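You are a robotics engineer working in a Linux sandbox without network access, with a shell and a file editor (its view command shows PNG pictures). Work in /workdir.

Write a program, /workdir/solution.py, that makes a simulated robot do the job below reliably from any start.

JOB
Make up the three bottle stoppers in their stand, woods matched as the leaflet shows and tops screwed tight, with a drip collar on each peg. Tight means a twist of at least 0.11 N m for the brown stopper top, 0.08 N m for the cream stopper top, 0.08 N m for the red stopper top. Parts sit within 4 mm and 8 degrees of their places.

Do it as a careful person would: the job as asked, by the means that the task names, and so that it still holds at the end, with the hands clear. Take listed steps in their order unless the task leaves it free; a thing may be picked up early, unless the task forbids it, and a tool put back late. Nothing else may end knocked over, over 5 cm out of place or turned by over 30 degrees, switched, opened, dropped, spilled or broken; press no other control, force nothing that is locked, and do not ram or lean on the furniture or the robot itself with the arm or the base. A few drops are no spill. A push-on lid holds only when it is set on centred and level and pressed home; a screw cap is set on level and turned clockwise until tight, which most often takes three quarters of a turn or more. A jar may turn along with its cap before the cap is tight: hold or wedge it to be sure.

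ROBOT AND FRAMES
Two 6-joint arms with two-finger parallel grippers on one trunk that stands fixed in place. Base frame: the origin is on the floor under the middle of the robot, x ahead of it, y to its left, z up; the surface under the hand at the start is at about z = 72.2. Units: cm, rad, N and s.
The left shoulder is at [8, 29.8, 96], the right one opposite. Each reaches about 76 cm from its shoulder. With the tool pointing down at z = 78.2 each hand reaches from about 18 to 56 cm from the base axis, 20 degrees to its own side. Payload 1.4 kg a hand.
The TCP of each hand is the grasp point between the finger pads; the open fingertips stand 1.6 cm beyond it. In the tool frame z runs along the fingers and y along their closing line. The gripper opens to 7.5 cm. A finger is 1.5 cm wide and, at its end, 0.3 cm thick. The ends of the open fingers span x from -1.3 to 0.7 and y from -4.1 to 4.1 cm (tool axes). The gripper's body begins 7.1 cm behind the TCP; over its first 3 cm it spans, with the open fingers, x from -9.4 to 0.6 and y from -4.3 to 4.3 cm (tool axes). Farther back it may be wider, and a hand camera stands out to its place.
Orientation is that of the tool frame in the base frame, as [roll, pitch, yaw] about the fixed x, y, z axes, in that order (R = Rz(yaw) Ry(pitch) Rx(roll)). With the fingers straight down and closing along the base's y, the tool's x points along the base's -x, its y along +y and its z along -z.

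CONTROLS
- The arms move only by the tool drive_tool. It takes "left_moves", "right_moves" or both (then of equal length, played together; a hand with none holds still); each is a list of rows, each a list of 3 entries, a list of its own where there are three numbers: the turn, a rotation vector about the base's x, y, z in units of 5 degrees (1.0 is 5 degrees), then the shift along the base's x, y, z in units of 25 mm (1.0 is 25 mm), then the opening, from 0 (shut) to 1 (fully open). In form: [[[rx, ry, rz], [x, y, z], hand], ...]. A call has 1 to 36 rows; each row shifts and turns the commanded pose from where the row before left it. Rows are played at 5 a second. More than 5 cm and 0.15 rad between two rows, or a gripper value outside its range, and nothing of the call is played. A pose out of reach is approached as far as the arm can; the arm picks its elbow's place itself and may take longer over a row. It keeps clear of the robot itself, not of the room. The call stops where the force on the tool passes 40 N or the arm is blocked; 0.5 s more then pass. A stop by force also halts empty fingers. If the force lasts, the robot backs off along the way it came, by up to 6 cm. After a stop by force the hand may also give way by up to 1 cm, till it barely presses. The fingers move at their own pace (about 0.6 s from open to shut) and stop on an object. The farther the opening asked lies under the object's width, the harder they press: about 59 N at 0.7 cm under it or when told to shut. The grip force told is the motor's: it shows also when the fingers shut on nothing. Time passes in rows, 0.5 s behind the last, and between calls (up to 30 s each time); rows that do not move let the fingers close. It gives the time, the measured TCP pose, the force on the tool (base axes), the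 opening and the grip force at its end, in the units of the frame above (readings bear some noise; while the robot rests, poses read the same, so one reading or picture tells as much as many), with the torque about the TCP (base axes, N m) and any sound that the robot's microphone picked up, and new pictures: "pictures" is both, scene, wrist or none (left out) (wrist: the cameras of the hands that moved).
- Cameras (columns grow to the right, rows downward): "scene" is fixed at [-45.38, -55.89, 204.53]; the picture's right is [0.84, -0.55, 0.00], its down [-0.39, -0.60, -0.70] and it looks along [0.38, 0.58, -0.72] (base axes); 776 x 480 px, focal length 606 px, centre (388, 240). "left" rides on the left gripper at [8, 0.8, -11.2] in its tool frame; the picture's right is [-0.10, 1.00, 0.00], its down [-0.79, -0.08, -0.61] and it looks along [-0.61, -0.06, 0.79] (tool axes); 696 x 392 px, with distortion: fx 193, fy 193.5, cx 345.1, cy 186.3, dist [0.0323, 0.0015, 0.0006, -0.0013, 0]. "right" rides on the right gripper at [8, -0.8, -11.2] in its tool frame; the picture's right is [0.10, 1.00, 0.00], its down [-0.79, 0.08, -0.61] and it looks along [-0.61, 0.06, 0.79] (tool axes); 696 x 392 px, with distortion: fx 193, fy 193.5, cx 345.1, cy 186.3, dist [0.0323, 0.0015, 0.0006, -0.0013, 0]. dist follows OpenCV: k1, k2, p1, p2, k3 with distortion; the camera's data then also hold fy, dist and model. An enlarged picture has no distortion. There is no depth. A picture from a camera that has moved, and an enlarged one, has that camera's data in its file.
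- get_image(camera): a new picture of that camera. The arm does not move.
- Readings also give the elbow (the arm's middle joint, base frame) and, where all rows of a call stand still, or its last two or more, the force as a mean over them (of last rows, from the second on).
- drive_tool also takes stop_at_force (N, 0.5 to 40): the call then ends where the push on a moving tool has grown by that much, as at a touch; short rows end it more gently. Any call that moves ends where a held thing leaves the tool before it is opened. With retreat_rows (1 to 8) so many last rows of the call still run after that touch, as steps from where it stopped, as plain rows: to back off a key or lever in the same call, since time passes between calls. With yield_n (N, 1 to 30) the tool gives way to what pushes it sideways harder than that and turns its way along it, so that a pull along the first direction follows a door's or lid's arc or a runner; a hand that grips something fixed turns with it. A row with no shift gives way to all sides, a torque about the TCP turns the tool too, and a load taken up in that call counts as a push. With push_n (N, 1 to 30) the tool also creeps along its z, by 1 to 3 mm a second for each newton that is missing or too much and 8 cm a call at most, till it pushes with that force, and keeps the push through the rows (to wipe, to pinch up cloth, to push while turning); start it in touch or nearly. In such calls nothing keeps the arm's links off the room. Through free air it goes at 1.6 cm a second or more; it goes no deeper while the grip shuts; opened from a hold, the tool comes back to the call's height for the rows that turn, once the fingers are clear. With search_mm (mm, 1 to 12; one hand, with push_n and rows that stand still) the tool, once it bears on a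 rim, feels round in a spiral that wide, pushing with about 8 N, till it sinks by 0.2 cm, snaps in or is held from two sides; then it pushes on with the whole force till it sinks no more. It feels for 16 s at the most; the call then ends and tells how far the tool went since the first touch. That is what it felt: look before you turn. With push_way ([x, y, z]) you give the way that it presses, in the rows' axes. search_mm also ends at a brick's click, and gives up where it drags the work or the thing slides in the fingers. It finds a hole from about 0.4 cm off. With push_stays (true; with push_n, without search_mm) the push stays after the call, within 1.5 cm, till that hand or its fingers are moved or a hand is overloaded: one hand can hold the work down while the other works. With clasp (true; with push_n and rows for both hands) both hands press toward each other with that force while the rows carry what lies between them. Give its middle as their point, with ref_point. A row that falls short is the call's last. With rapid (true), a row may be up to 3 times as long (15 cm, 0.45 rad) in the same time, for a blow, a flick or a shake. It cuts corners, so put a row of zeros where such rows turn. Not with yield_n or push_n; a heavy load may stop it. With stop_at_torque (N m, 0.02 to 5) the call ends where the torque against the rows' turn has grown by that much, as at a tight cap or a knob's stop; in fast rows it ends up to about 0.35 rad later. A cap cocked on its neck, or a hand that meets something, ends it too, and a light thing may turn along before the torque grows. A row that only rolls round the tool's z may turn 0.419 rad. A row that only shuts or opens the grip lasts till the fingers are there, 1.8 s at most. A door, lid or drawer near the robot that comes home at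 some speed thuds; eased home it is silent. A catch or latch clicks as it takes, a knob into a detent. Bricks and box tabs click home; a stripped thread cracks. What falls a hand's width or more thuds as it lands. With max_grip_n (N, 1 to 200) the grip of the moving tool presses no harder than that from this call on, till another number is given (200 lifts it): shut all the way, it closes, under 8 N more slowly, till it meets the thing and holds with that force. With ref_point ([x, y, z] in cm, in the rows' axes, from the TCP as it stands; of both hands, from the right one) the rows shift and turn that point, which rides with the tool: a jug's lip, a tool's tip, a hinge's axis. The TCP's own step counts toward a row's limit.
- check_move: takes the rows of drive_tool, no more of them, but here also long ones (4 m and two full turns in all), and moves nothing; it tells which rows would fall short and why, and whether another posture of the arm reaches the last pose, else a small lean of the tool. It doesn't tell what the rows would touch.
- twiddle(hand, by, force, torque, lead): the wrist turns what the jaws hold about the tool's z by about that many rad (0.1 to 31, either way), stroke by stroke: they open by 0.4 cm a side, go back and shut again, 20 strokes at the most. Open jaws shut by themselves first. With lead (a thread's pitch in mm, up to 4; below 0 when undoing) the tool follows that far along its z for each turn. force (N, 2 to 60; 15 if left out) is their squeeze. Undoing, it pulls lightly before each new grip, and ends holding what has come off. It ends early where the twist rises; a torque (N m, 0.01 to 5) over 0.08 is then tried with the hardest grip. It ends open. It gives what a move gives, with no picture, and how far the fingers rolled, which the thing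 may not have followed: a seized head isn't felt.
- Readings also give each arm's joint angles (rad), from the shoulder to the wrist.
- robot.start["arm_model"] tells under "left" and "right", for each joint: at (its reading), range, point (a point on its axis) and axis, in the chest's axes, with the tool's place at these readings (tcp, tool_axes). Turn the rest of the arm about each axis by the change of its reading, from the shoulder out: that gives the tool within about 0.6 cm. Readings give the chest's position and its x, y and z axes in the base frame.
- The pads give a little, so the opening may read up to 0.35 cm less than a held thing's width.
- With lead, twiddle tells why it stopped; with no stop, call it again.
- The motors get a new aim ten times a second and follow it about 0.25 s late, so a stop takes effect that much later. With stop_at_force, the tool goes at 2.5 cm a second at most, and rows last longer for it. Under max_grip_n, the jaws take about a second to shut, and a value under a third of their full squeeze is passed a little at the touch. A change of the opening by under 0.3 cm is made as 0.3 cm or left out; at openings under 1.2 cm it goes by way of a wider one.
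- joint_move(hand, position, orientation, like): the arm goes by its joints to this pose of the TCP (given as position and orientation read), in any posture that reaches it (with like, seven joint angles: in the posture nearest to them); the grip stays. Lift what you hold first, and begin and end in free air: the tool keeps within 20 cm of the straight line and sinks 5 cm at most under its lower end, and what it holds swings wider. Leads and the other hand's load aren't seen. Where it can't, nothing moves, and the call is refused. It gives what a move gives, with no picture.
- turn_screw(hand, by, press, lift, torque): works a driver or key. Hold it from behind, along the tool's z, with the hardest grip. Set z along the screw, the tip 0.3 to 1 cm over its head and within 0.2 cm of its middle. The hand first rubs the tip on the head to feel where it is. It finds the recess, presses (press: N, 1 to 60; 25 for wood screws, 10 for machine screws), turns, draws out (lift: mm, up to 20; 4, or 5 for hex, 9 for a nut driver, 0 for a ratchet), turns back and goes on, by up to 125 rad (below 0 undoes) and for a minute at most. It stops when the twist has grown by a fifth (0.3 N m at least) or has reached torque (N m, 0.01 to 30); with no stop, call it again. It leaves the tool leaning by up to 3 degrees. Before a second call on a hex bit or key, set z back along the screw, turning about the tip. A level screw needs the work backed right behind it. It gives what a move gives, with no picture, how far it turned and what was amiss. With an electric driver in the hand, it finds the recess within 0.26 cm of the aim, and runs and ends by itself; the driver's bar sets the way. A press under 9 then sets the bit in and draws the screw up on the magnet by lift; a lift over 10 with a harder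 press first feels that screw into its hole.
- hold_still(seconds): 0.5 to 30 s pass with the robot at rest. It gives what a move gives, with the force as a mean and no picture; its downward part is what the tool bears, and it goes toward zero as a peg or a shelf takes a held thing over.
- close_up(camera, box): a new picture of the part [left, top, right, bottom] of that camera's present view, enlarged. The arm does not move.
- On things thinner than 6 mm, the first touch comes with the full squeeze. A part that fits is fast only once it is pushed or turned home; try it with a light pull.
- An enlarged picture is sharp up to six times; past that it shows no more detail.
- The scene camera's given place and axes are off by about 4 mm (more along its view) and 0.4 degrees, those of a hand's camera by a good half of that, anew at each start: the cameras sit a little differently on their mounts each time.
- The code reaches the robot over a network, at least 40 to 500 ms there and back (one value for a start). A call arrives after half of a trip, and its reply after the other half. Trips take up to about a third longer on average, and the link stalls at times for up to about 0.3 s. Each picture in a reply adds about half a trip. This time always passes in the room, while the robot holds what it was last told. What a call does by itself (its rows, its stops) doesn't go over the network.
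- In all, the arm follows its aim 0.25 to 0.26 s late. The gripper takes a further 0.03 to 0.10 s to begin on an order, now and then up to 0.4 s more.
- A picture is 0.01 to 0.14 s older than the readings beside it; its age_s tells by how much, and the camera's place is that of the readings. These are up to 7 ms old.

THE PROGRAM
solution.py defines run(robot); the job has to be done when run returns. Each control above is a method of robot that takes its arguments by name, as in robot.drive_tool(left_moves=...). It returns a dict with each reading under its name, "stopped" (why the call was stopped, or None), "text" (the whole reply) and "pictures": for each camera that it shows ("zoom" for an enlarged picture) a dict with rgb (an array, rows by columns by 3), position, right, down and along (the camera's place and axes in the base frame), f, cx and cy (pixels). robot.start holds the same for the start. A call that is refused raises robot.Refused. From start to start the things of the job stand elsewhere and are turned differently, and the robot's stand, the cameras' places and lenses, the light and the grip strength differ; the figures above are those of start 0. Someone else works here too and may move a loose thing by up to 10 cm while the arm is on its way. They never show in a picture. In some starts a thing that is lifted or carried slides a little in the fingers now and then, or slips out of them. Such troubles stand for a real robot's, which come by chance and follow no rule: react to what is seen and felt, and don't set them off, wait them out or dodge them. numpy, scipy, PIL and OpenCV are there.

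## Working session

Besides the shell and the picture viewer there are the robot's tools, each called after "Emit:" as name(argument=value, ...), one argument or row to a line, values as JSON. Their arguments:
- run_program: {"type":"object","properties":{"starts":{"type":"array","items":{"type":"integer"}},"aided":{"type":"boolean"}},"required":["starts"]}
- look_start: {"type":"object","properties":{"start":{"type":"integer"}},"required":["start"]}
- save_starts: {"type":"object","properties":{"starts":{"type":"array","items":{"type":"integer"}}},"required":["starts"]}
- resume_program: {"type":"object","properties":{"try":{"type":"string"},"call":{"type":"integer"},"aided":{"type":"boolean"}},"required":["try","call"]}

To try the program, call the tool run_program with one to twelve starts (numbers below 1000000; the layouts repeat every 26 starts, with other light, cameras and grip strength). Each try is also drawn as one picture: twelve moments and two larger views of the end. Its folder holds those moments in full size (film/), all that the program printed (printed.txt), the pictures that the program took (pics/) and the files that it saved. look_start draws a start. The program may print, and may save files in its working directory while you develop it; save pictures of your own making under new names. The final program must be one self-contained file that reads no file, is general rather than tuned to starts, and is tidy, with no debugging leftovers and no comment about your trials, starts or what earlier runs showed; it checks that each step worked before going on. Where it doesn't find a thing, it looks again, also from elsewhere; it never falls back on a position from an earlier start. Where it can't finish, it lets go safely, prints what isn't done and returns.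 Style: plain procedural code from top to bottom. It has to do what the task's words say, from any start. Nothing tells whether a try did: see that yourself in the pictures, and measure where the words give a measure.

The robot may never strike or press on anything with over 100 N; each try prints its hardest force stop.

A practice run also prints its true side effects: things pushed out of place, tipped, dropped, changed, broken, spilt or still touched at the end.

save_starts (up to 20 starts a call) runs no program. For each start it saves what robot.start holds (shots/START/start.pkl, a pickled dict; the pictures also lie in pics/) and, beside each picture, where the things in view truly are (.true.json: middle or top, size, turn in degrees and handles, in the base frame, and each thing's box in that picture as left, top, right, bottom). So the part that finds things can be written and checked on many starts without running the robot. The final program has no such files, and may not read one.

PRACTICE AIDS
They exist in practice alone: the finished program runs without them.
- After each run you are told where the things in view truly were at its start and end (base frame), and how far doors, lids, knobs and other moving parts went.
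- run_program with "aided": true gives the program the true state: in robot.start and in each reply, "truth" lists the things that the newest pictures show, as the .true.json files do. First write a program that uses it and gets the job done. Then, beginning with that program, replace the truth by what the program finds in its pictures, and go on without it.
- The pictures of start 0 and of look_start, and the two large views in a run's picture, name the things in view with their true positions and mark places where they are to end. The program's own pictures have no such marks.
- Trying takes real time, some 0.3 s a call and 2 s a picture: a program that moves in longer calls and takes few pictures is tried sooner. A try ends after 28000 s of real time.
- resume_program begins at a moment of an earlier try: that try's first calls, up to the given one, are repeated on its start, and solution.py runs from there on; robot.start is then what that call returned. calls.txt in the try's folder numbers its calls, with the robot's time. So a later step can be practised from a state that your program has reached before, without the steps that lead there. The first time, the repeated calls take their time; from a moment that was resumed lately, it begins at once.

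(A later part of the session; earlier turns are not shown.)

Emit:
run_program(
  starts=[193,194,195,222,224,225,226,227,228,230,232,233],
)

```text
start 193: the program ran to its end; ended at 1431 s after 1092 calls; force stops 0; side effects: none; picture: runs/058_start193/film.png
truly, at the start (base frame, cm): steel stopper cone middle [33.2, 37.7, 77.3], turned 63.0 degrees; cream spacer ring middle [47.4, 42.0, 74.2], turned -144.0 degrees; steel stopper cone middle [61.1, 32.5, 77.3], turned 172.0 degrees; red spacer ring middle [59.4, 39.5, 74.2], turned -176.0 degrees; steel stopper cone middle [39.6, 41.0, 77.3], turned -41.0 degrees; brown spacer ring middle [48.9, 34.5, 74.2], turned 48.0 degrees; wide drip collar middle [37.0, -28.2, 74.4], turned 165.0 degrees; wide drip collar middle [35.6, -20.8, 74.4], turned 12.0 degrees; brown stopper top middle [58.8, -14.6, 75.1], turned 103.0 degrees; cream stopper top middle [40.8, -1.8, 75.1], turned 108.0 degrees; red stopper top middle [33.5, 7.0, 75.2], turned 146.0 degrees; stopper parts board middle [47.5, 4.0, 74.8], turned -90.0 degrees; walnut stopper stand middle [53.5, 4.0, 76.7], turned -90.0 degrees
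truly, at the end (base frame, cm): steel stopper cone middle [52.8, 4.2, 77.7], turned -22.0 degrees; cream spacer ring middle [52.7, 9.9, 79.8], turned 69.0 degrees; steel stopper cone middle [52.7, 9.9, 77.7], turned -149.0 degrees; red spacer ring middle [52.8, 4.2, 79.8], turned -1.0 degrees; steel stopper cone middle [52.8, -1.6, 77.7], turned 54.0 degrees; brown spacer ring middle [52.9, -1.6, 79.8], turned -75.0 degrees; wide drip collar middle [52.7, 15.1, 78.6], turned 98.0 degrees; wide drip collar middle [52.8, -6.8, 78.6], turned 145.0 degrees; brown stopper top middle [52.7, 9.9, 82.8], turned 92.0 degrees; cream stopper top middle [52.8, 4.2, 83.0], turned 165.0 degrees; red stopper top middle [52.8, -1.6, 82.4], turned 19.0 degrees
Trying again: the left arm was stopped: stopped in row 4 (left hand): the held thing left the tool; the commanded pose is now the measured one.
The steel cone slipped out of the fingers.
Trying again: the cream top is not where it was.
Trying again: the red collar does not go on.
All three stoppers are made up and tight, and both collars are on their pegs.

start 194: the program ran to its end; ended at 1355 s after 868 calls; force stops 0; side effects: none; picture: runs/058_start194/film.png
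truly, at the start (base frame, cm): steel stopper cone middle [46.6, 44.8, 77.3], turned -10.0 degrees; cream spacer ring middle [44.9, 35.0, 74.2], turned 80.0 degrees; steel stopper cone middle [56.4, 40.3, 77.3], turned 30.0 degrees; red spacer ring middle [54.3, 45.5, 74.2], turned -132.0 degrees; steel stopper cone middle [59.0, 34.8, 77.3], turned -18.0 degrees; brown spacer ring middle [50.0, 38.5, 74.2], turned 159.0 degrees; wide drip collar middle [49.6, -31.8, 74.1], turned -100.0 degrees; wide drip collar middle [64.3, -4.6, 74.1], turned -40.0 degrees; brown stopper top middle [49.7, -19.9, 75.1], turned 136.0 degrees; cream stopper top middle [38.3, 9.2, 75.1], turned 71.0 degrees; red stopper top middle [58.4, -28.9, 75.2], turned 104.0 degrees; stopper parts board middle [47.5, 9.0, 74.8], turned -90.0 degrees; walnut stopper stand middle [53.5, 9.0, 76.7], turned -90.0 degrees
truly, at the end (base frame, cm): cream spacer ring middle [53.5, 14.8, 79.8], turned 100.0 degrees; steel stopper cone middle [53.5, 3.2, 77.7], turned 63.0 degrees; red spacer ring middle [53.6, 9.0, 79.8], turned -132.0 degrees; brown spacer ring middle [53.5, 3.2, 79.8], turned -103.0 degrees; wide drip collar middle [53.6, 19.8, 78.6], turned -107.0 degrees; wide drip collar middle [53.5, -1.9, 78.6], turned -38.0 degrees; brown stopper top middle [53.5, 14.7, 82.8], turned -34.0 degrees; cream stopper top middle [53.5, 9.0, 83.0], turned -159.0 degrees; red stopper top middle [53.5, 3.2, 82.4], turned 105.0 degrees
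Trying again: the red ring is not where it was.
All three stoppers are made up and tight, and both collars are on their pegs.

start 195: the program ran to its end; ended at 1522 s after 941 calls; force stops 0; side effects: none; picture: runs/058_start195/film.png
truly, at the start (base frame, cm): steel stopper cone middle [41.6, 23.4, 77.3], turned -37.0 degrees; cream spacer ring middle [46.5, 39.2, 74.2], turned -34.0 degrees; steel stopper cone middle [63.3, 39.4, 77.3], turned 112.0 degrees; red spacer ring middle [45.3, 31.9, 74.2], turned -161.0 degrees; steel stopper cone middle [62.4, 30.9, 77.3], turned 127.0 degrees; brown spacer ring middle [36.3, 28.6, 74.2], turned 106.0 degrees; wide drip collar middle [41.9, -1.7, 74.4], turned -120.0 degrees; wide drip collar middle [57.0, -30.9, 74.4], turned -156.0 degrees; brown stopper top middle [37.5, -31.9, 75.1], turned -164.0 degrees; cream stopper top middle [37.8, -23.3, 75.1], turned 76.0 degrees; red stopper top middle [42.0, -15.1, 75.2], turned -74.0 degrees; stopper parts board middle [47.5, 4.0, 74.8], turned -90.0 degrees; walnut stopper stand middle [53.5, 4.0, 76.7], turned -90.0 degrees
truly, at the end (base frame, cm): steel stopper cone middle [53.3, 3.9, 77.7], turned 170.0 degrees; red spacer ring middle [53.3, 4.0, 79.8], turned 149.0 degrees; steel stopper cone middle [53.4, -1.8, 77.7], turned -162.0 degrees; brown spacer ring middle [53.4, -1.8, 79.8], turned -136.0 degrees; wide drip collar middle [53.4, -6.9, 78.6], turned -71.0 degrees; wide drip collar middle [53.4, 14.9, 78.6], turned 135.0 degrees; brown stopper top middle [53.4, 9.8, 82.8], turned 41.0 degrees; cream stopper top middle [53.3, 3.9, 83.0], turned 162.0 degrees; red stopper top middle [53.4, -1.8, 82.4], turned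 -77.0 degrees
Trying again: the brown ring is not where it was.
Trying again: the fingers did not close on the brown top.
The brown top slipped out of the fingers.
All three stoppers are made up and tight, and both collars are on their pegs.

start 222: the program ran to its end; ended at 1453 s after 881 calls; force stops 0; side effects: none; picture: runs/058_start222/film.png
truly, at the start (base frame, cm): steel stopper cone middle [49.0, 28.0, 77.3], turned 70.0 degrees; cream spacer ring middle [49.1, 22.6, 74.2], turned -108.0 degrees; steel stopper cone middle [36.6, 30.8, 77.3], turned -114.0 degrees; red spacer ring middle [58.1, 23.5, 74.2], turned -80.0 degrees; steel stopper cone middle [40.8, 20.5, 77.3], turned 32.0 degrees; brown spacer ring middle [34.8, 18.8, 74.2], turned 121.0 degrees; wide drip collar middle [36.1, -28.9, 74.4], turned 27.0 degrees; wide drip collar middle [32.0, -18.0, 74.4], turned -91.0 degrees; brown stopper top middle [66.5, -1.5, 73.9], turned -8.0 degrees; cream stopper top middle [51.0, -31.0, 75.1], turned -132.0 degrees; red stopper top middle [52.6, -39.0, 75.2], turned 66.0 degrees; stopper parts board middle [47.5, -6.0, 74.8], turned -90.0 degrees; walnut stopper stand middle [53.5, -6.0, 76.7], turned -90.0 degrees
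truly, at the end (base frame, cm): steel stopper cone middle [53.5, -6.0, 77.7], turned 41.0 degrees; cream spacer ring middle [53.6, -0.1, 79.8], turned -139.0 degrees; steel stopper cone middle [53.5, -11.8, 77.7], turned -139.0 degrees; red spacer ring middle [53.5, -6.0, 79.8], turned -57.0 degrees; steel stopper cone middle [53.5, -0.1, 77.7], turned 169.0 degrees; brown spacer ring middle [53.6, -11.8, 79.8], turned 13.0 degrees; wide drip collar middle [53.5, 5.0, 78.6], turned -4.0 degrees; wide drip collar middle [53.5, -16.8, 78.6], turned -161.0 degrees; brown stopper top middle [53.5, -0.1, 82.8], turned -9.0 degrees; cream stopper top middle [53.5, -6.0, 83.0], turned 133.0 degrees; red stopper top middle [53.5, -11.8, 82.4], turned 123.0 degrees; plywood offcut middle [-14.8, 60.0, 74.9], turned 3.0 degrees
Trying again: the red ring is not where it was.
All three stoppers are made up and tight, and both collars are on their pegs.

start 224: the program ran to its end; ended at 1344 s after 881 calls; force stops 0; side effects: none; picture: runs/058_start224/film.png
truly, at the start (base frame, cm): steel stopper cone middle [46.9, 33.3, 77.3], turned 75.0 degrees; cream spacer ring middle [29.9, 30.8, 74.2], turned -173.0 degrees; steel stopper cone middle [52.5, 30.5, 77.3], turned -154.0 degrees; red spacer ring middle [52.2, 39.4, 74.2], turned 95.0 degrees; steel stopper cone middle [28.9, 42.9, 77.3], turned -56.0 degrees; brown spacer ring middle [31.7, 37.7, 74.2], turned -176.0 degrees; wide drip collar middle [32.5, -16.0, 74.4], turned -170.0 degrees; wide drip collar middle [56.1, -19.5, 74.4], turned -139.0 degrees; brown stopper top middle [30.8, -33.0, 75.1], turned 85.0 degrees; cream stopper top middle [29.7, -3.3, 75.1], turned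 83.0 degrees; red stopper top middle [30.7, 8.9, 75.2], turned -32.0 degrees; stopper parts board middle [42.5, 4.0, 74.8], turned -90.0 degrees; walnut stopper stand middle [48.5, 4.0, 76.7], turned -90.0 degrees
truly, at the end (base frame, cm): steel stopper cone middle [48.4, -1.8, 77.7], turned 29.0 degrees; cream spacer ring middle [48.5, 9.8, 79.8], turned 129.0 degrees; steel stopper cone middle [48.4, 9.8, 77.7], turned 33.0 degrees; red spacer ring middle [48.4, 4.0, 79.8], turned 159.0 degrees; steel stopper cone middle [48.4, 4.0, 77.7], turned 163.0 degrees; brown spacer ring middle [48.4, -1.8, 79.8], turned -172.0 degrees; wide drip collar middle [48.4, -6.9, 78.6], turned 69.0 degrees; wide drip collar middle [48.4, 14.9, 78.6], turned 131.0 degrees; brown stopper top middle [48.4, 9.8, 82.8], turned -154.0 degrees; cream stopper top middle [48.4, 4.0, 83.0], turned -73.0 degrees; red stopper top middle [48.4, -1.8, 82.4], turned -174.0 degrees
Trying again: the fingers did not close on the red collar.
All three stoppers are made up and tight, and both collars are on their pegs.

start 225: the program ran to its end; ended at 1357 s after 872 calls; force stops 0; side effects: none; picture: runs/058_start225/film.png
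truly, at the start (base frame, cm): steel stopper cone middle [55.1, 31.3, 77.3], turned -92.0 degrees; cream spacer ring middle [64.3, 23.0, 73.8], turned -60.0 degrees; steel stopper cone middle [35.6, 42.7, 77.3], turned -170.0 degrees; red spacer ring middle [42.8, 30.0, 74.2], turned 81.0 degrees; steel stopper cone middle [67.5, 32.2, 73.4], turned -86.0 degrees; brown spacer ring middle [54.5, 40.8, 74.2], turned -49.0 degrees; wide drip collar middle [30.6, -15.2, 74.1], turned 18.0 degrees; wide drip collar middle [55.1, -33.6, 74.4], turned 70.0 degrees; brown stopper top middle [33.8, -4.1, 75.1], turned -89.0 degrees; cream stopper top middle [54.3, -19.7, 75.1], turned -145.0 degrees; red stopper top middle [39.9, -35.7, 75.2], turned 41.0 degrees; stopper parts board middle [47.5, 4.0, 74.8], turned -90.0 degrees; walnut stopper stand middle [53.5, 4.0, 76.7], turned -90.0 degrees
truly, at the end (base frame, cm): steel stopper cone middle [53.4, 4.1, 77.7], turned -124.0 degrees; cream spacer ring middle [53.5, 9.9, 79.8], turned -81.0 degrees; steel stopper cone middle [53.4, -1.8, 77.7], turned -118.0 degrees; red spacer ring middle [53.4, 4.1, 79.8], turned -84.0 degrees; steel stopper cone middle [53.5, 9.8, 77.7], turned -22.0 degrees; brown spacer ring middle [53.4, -1.9, 79.8], turned 139.0 degrees; wide drip collar middle [53.5, -6.9, 78.6], turned -25.0 degrees; wide drip collar middle [53.5, 14.9, 78.6], turned 161.0 degrees; brown stopper top middle [53.5, 9.8, 82.8], turned -158.0 degrees; cream stopper top middle [53.4, 4.1, 83.0], turned 132.0 degrees; red stopper top middle [53.4, -1.8, 82.4], turned 104.0 degrees
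Trying again: the cream ring is not where it was.
All three stoppers are made up and tight, and both collars are on their pegs.

start 226: the program ran to its end; ended at 1255 s after 883 calls; force stops 0; side effects: none; picture: runs/058_start226/film.png
truly, at the start (base frame, cm): steel stopper cone middle [58.0, 30.3, 77.3], turned 140.0 degrees; cream spacer ring middle [29.6, 38.7, 74.2], turned 16.0 degrees; steel stopper cone middle [49.7, 21.0, 75.5], turned -129.0 degrees; red spacer ring middle [47.2, 38.1, 74.2], turned -166.0 degrees; steel stopper cone middle [57.6, 38.7, 74.6], turned 27.0 degrees; brown spacer ring middle [49.4, 32.6, 74.2], turned -9.0 degrees; wide drip collar middle [56.8, -4.5, 74.4], turned -5.0 degrees; wide drip collar middle [37.5, -32.8, 74.4], turned 21.0 degrees; brown stopper top middle [53.1, -16.6, 75.1], turned -117.0 degrees; cream stopper top middle [30.0, 4.1, 75.1], turned -119.0 degrees; red stopper top middle [36.3, -0.5, 75.2], turned -30.0 degrees
truly, at the end (base frame, cm): steel stopper cone middle [48.4, -1.8, 77.7], turned 41.0 degrees; cream spacer ring middle [48.6, 9.7, 79.8], turned -31.0 degrees; steel stopper cone middle [48.5, 9.7, 77.7], turned 25.0 degrees; red spacer ring middle [48.6, 4.0, 79.8], turned -47.0 degrees; steel stopper cone middle [48.5, 4.0, 77.7], turned 146.0 degrees; brown spacer ring middle [48.5, -1.8, 79.8], turned -136.0 degrees; wide drip collar middle [48.5, -7.0, 78.6], turned 71.0 degrees; wide drip collar middle [48.5, 14.9, 78.6], turned 140.0 degrees; brown stopper top middle [48.5, 9.7, 82.8], turned -124.0 degrees; cream stopper top middle [48.5, 4.0, 83.0], turned -158.0 degrees; red stopper top middle [48.4, -1.8, 82.4], turned -28.0 degrees
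All three stoppers are made up and tight, and both collars are on their pegs.

start 227: the program ran to its end; ended at 1266 s after 878 calls; force stops 0; side effects: none; picture: runs/058_start227/film.png
truly, at the start (base frame, cm): steel stopper cone middle [34.0, 37.0, 77.3], turned 159.0 degrees; cream spacer ring middle [47.4, 35.8, 74.2], turned 1.0 degrees; steel stopper cone middle [35.9, 21.6, 77.3], turned 59.0 degrees; red spacer ring middle [54.7, 36.2, 74.2], turned 89.0 degrees; steel stopper cone middle [56.7, 25.6, 77.3], turned -59.0 degrees; brown spacer ring middle [65.3, 22.9, 73.7], turned -81.0 degrees; wide drip collar middle [40.3, -40.2, 74.4], turned -46.0 degrees; wide drip collar middle [64.4, -23.2, 74.1], turned 155.0 degrees; brown stopper top middle [53.2, -26.5, 75.1], turned 99.0 degrees; cream stopper top middle [60.9, -16.4, 75.1], turned 100.0 degrees; red stopper top middle [44.2, -29.3, 75.2], turned -57.0 degrees; stopper parts board middle [47.5, -1.0, 74.8], turned -90.0 degrees; walnut stopper stand middle [53.5, -1.0, 76.7], turned -90.0 degrees
truly, at the end (base frame, cm): steel stopper cone middle [53.5, -6.8, 77.7], turned 7.0 degrees; cream spacer ring middle [53.6, 4.9, 79.8], turned -45.0 degrees; steel stopper cone middle [53.5, 4.8, 77.7], turned 125.0 degrees; red spacer ring middle [53.5, -1.0, 79.8], turned -88.0 degrees; steel stopper cone middle [53.4, -1.0, 77.7], turned -103.0 degrees; brown spacer ring middle [53.5, -6.8, 79.8], turned 5.0 degrees; wide drip collar middle [53.5, 9.9, 78.6], turned -75.0 degrees; wide drip collar middle [53.5, -11.9, 78.6], turned -153.0 degrees; brown stopper top middle [53.5, 4.8, 82.8], turned 175.0 degrees; cream stopper top middle [53.4, -1.0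, 83.0], turned -135.0 degrees; red stopper top middle [53.5, -6.8, 82.4], turned -132.0 degrees
Trying again: the cream top is not where it was.
All three stoppers are made up and tight, and both collars are on their pegs.

start 228: the program ran to its end; ended at 1318 s after 903 calls; force stops 0; side effects: none; picture: runs/058_start228/film.png
truly, at the start (base frame, cm): steel stopper cone middle [32.7, 46.1, 77.3], turned 58.0 degrees; cream spacer ring middle [43.1, 37.3, 74.2], turned -35.0 degrees; steel stopper cone middle [28.0, 38.8, 77.3], turned -166.0 degrees; red spacer ring middle [49.3, 36.6, 74.2], turned 146.0 degrees; steel stopper cone middle [43.5, 47.9, 77.3], turned -147.0 degrees; brown spacer ring middle [57.8, 35.5, 74.2], turned -111.0 degrees; wide drip collar middle [49.3, -21.0, 74.4], turned -97.0 degrees; wide drip collar middle [37.3, -14.5, 74.4], turned 28.0 degrees; brown stopper top middle [53.3, -11.9, 75.1], turned 25.0 degrees; cream stopper top middle [63.6, 2.3, 73.8], turned 157.0 degrees; red stopper top middle [57.8, -4.6, 75.2], turned 16.0 degrees
truly, at the end (base frame, cm): steel stopper cone middle [48.6, 3.2, 77.7], turned -170.0 degrees; cream spacer ring middle [48.6, 14.9, 79.8], turned -66.0 degrees; steel stopper cone middle [48.6, 14.9, 77.7], turned 56.0 degrees; red spacer ring middle [48.5, 9.0, 79.8], turned -122.0 degrees; steel stopper cone middle [48.6, 9.0, 77.7], turned -79.0 degrees; brown spacer ring middle [48.6, 3.2, 79.8], turned 47.0 degrees; wide drip collar middle [48.4, 19.9, 78.6], turned -135.0 degrees; wide drip collar middle [48.5, -1.9, 78.6], turned 69.0 degrees; brown stopper top middle [48.6, 14.9, 82.8], turned -27.0 degrees; cream stopper top middle [48.6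, 9.0, 83.0], turned 114.0 degrees; red stopper top middle [48.6, 3.2, 82.4], turned 15.0 degrees
Trying again: the fingers did not close on the red ring.
All three stoppers are made up and tight, and both collars are on their pegs.

start 230: the program ran to its end; ended at 1257 s after 913 calls; force stops 0; side effects: none; picture: runs/058_start230/film.png
truly, at the start (base frame, cm): steel stopper cone middle [32.3, 28.9, 77.3], turned 25.0 degrees; cream spacer ring middle [47.3, 39.0, 74.2], turned 23.0 degrees; steel stopper cone middle [48.1, 29.9, 77.3], turned -177.0 degrees; red spacer ring middle [36.2, 38.3, 74.2], turned -90.0 degrees; steel stopper cone middle [48.1, 23.1, 77.3], turned -95.0 degrees; brown spacer ring middle [39.5, 31.8, 74.2], turned -123.0 degrees; wide drip collar middle [38.7, -32.9, 74.4], turned -148.0 degrees; wide drip collar middle [41.9, 3.3, 74.4], turned -125.0 degrees; brown stopper top middle [45.6, -19.2, 75.1], turned 54.0 degrees; cream stopper top middle [34.1, -2.8, 75.1], turned -38.0 degrees; red stopper top middle [72.3, -20.8, 73.9], turned -96.0 degrees; stopper parts board middle [47.5, 4.0, 74.8], turned -90.0 degrees; walnut stopper stand middle [53.5, 4.0, 76.7], turned -90.0 degrees
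truly, at the end (base frame, cm): steel stopper cone middle [53.4, -1.8, 77.7], turned -30.0 degrees; cream spacer ring middle [53.4, 9.8, 79.8], turned -64.0 degrees; steel stopper cone middle [53.4, 9.8, 77.7], turned -56.0 degrees; red spacer ring middle [53.5, 4.0, 79.8], turned 89.0 degrees; steel stopper cone middle [53.5, 4.0, 77.7], turned 170.0 degrees; brown spacer ring middle [53.4, -1.8, 79.8], turned -178.0 degrees; wide drip collar middle [53.4, -6.9, 78.6], turned -97.0 degrees; wide drip collar middle [53.4, 14.9, 78.6], turned 155.0 degrees; brown stopper top middle [53.4, 9.8, 82.8], turned -162.0 degrees; cream stopper top middle [53.5, 4.0, 83.0], turned -134.0 degrees; red stopper top middle [53.4, -1.8, 82.4], turned 132.0 degrees
Trying again: the red collar is not where it was.
All three stoppers are made up and tight, and both collars are on their pegs.

start 232: the program ran to its end; ended at 1110 s after 843 calls; force stops 0; side effects: none; picture: runs/058_start232/film.png
truly, at the start (base frame, cm): steel stopper cone middle [43.5, 37.9, 77.3], turned 75.0 degrees; cream spacer ring middle [50.8, 27.6, 74.2], turned 18.0 degrees; steel stopper cone middle [40.7, 25.5, 77.3], turned -47.0 degrees; red spacer ring middle [29.1, 34.6, 74.2], turned -93.0 degrees; steel stopper cone middle [61.6, 28.1, 73.4], turned 98.0 degrees; brown spacer ring middle [34.4, 34.8, 74.2], turned -149.0 degrees; wide drip collar middle [59.2, -24.7, 74.2], turned 107.0 degrees; wide drip collar middle [30.7, -31.7, 74.4], turned 105.0 degrees; brown stopper top middle [35.6, -49.5, 73.9], turned 106.0 degrees; cream stopper top middle [51.8, -34.5, 75.1], turned -147.0 degrees; red stopper top middle [38.9, -32.2, 75.2], turned 87.0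 degrees; stopper parts board middle [42.5, -1.0, 74.8], turned -90.0 degrees; walnut stopper stand middle [48.5, -1.0, 76.7], turned -90.0 degrees
truly, at the end (base frame, cm): steel stopper cone middle [48.6, -6.8, 77.7], turned -101.0 degrees; cream spacer ring middle [48.6, 4.8, 79.8], turned -114.0 degrees; steel stopper cone middle [48.6, -1.0, 77.7], turned 14.0 degrees; red spacer ring middle [48.7, -1.0, 79.8], turned -133.0 degrees; steel stopper cone middle [48.6, 4.8, 77.7], turned -147.0 degrees; brown spacer ring middle [48.6, -6.9, 79.8], turned -99.0 degrees; wide drip collar middle [48.6, 9.8, 78.6], turned 88.0 degrees; wide drip collar middle [48.5, -11.9, 78.6], turned -6.0 degrees; brown stopper top middle [48.6, 4.8, 82.8], turned 102.0 degrees; cream stopper top middle [48.6, -1.0, 83.0], turned -140.0 degrees; red stopper top middle [48.6, -6.8, 82.4], turned 157.0 degrees
Trying again: the red collar does not sit at its place.
All three stoppers are made up and tight, and both collars are on their pegs.

start 233: the program ran to its end; ended at 1327 s after 964 calls; force stops 0; side effects: none; picture: runs/058_start233/film.png
truly, at the start (base frame, cm): steel stopper cone middle [53.0, 30.3, 77.3], turned 102.0 degrees; cream spacer ring middle [69.3, 20.6, 73.8], turned -73.0 degrees; steel stopper cone middle [40.0, 36.5, 77.3], turned 11.0 degrees; red spacer ring middle [51.7, 35.2, 74.2], turned -154.0 degrees; steel stopper cone middle [63.5, 24.4, 77.3], turned 140.0 degrees; brown spacer ring middle [43.5, 27.5, 74.2], turned -10.0 degrees; wide drip collar middle [58.5, -32.8, 74.4], turned -69.0 degrees; wide drip collar middle [47.0, -40.9, 74.4], turned 80.0 degrees; brown stopper top middle [47.3, -26.0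, 75.1], turned -123.0 degrees; cream stopper top middle [72.0, -12.5, 73.8], turned 14.0 degrees; red stopper top middle [39.4, -11.4, 75.2], turned -170.0 degrees; stopper parts board middle [52.5, -1.0, 74.8], turned -90.0 degrees; walnut stopper stand middle [58.5, -1.0, 76.7], turned -90.0 degrees
truly, at the end (base frame, cm): steel stopper cone middle [58.4, -0.9, 77.7], turned 56.0 degrees; cream spacer ring middle [58.6, 4.8, 79.8], turned -40.0 degrees; steel stopper cone middle [58.5, -6.8, 77.7], turned -34.0 degrees; red spacer ring middle [58.5, -1.0, 79.8], turned -2.0 degrees; steel stopper cone middle [58.5, 4.8, 77.7], turned -169.0 degrees; brown spacer ring middle [58.5, -6.8, 79.8], turned -120.0 degrees; wide drip collar middle [58.5, 9.9, 78.6], turned -89.0 degrees; wide drip collar middle [58.4, -11.9, 78.6], turned -161.0 degrees; brown stopper top middle [58.5, 4.8, 82.8], turned -179.0 degrees; cream stopper top middle [58.4, -0.9, 83.0], turned 66.0 degrees; red stopper top middle [58.5, -6.8, 82.4], turned 137.0 degrees; plywood offcut middle [-9.8, 65.0, 74.9], turned 3.0 degrees
Trying again: the cream top is not where it was.
All three stoppers are made up and tight, and both collars are on their pegs.
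```

```bash
cd /workdir; cmp solution.py final57.py && echo unchanged
```

```text
unchanged
```

```bash
cd /workdir && python - <<'E'
import glob,cv2,numpy as np,os
rows=[]
for s in (193,194,195):
    fs=sorted(glob.glob(f'runs/058_start{s}/pics/*_zoom.png'),key=lambda f:int(os.path.basename(f).split('_')[0]))[-14:]
    ims=[]
    for f in fs[::2][:5]+fs[-1:]:
        im=cv2.resize(cv2.imread(f),(300,169),interpolation=cv2.INTER_AREA); cv2.putText(im,f'{s} '+os.path.basename(f)[:-9],(3,12),0,0.45,(255,0,255)); ims.append(im)
    rows.append(np.hstack(ims))
cv2.imwrite('v/m.png',np.vstack(rows))
E
wc -l solution.py; grep -n "open(\|pickle\|truth\|dev_\|imwrite\|\.load(\|^import\|^from" solution.py; grep -n -i "trial\b\|start [0-9]\|runs\b\|todo\|debug" solution.py | head; python -c "import ast;ast.parse(open('solution.py').read());print('parses')"
```

```text
2387 solution.py
7:import itertools
8:import math
10:import cv2
11:import numpy as np
12:from scipy.spatial.transform import Rotation
666:    count, share, information, seen = max(trials, key=lambda trial: trial[0] * trial[1])
parses
```

View /workdir/v/m.png

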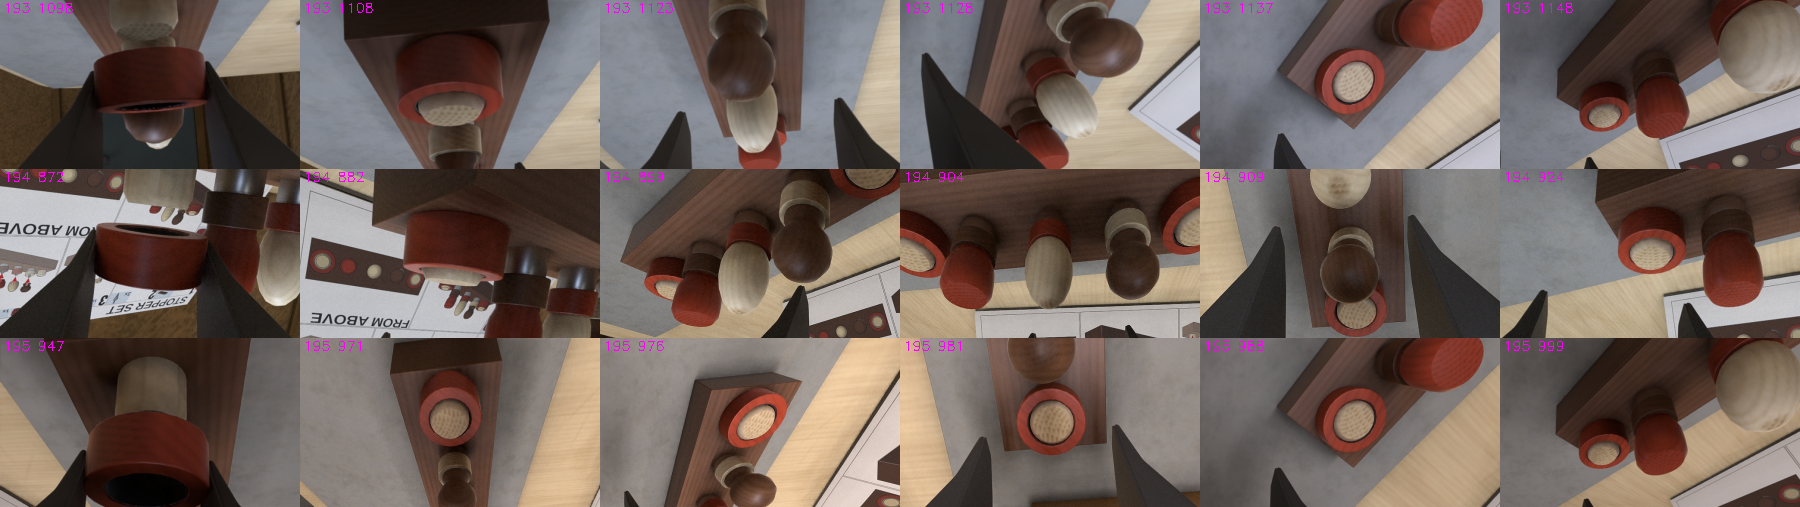

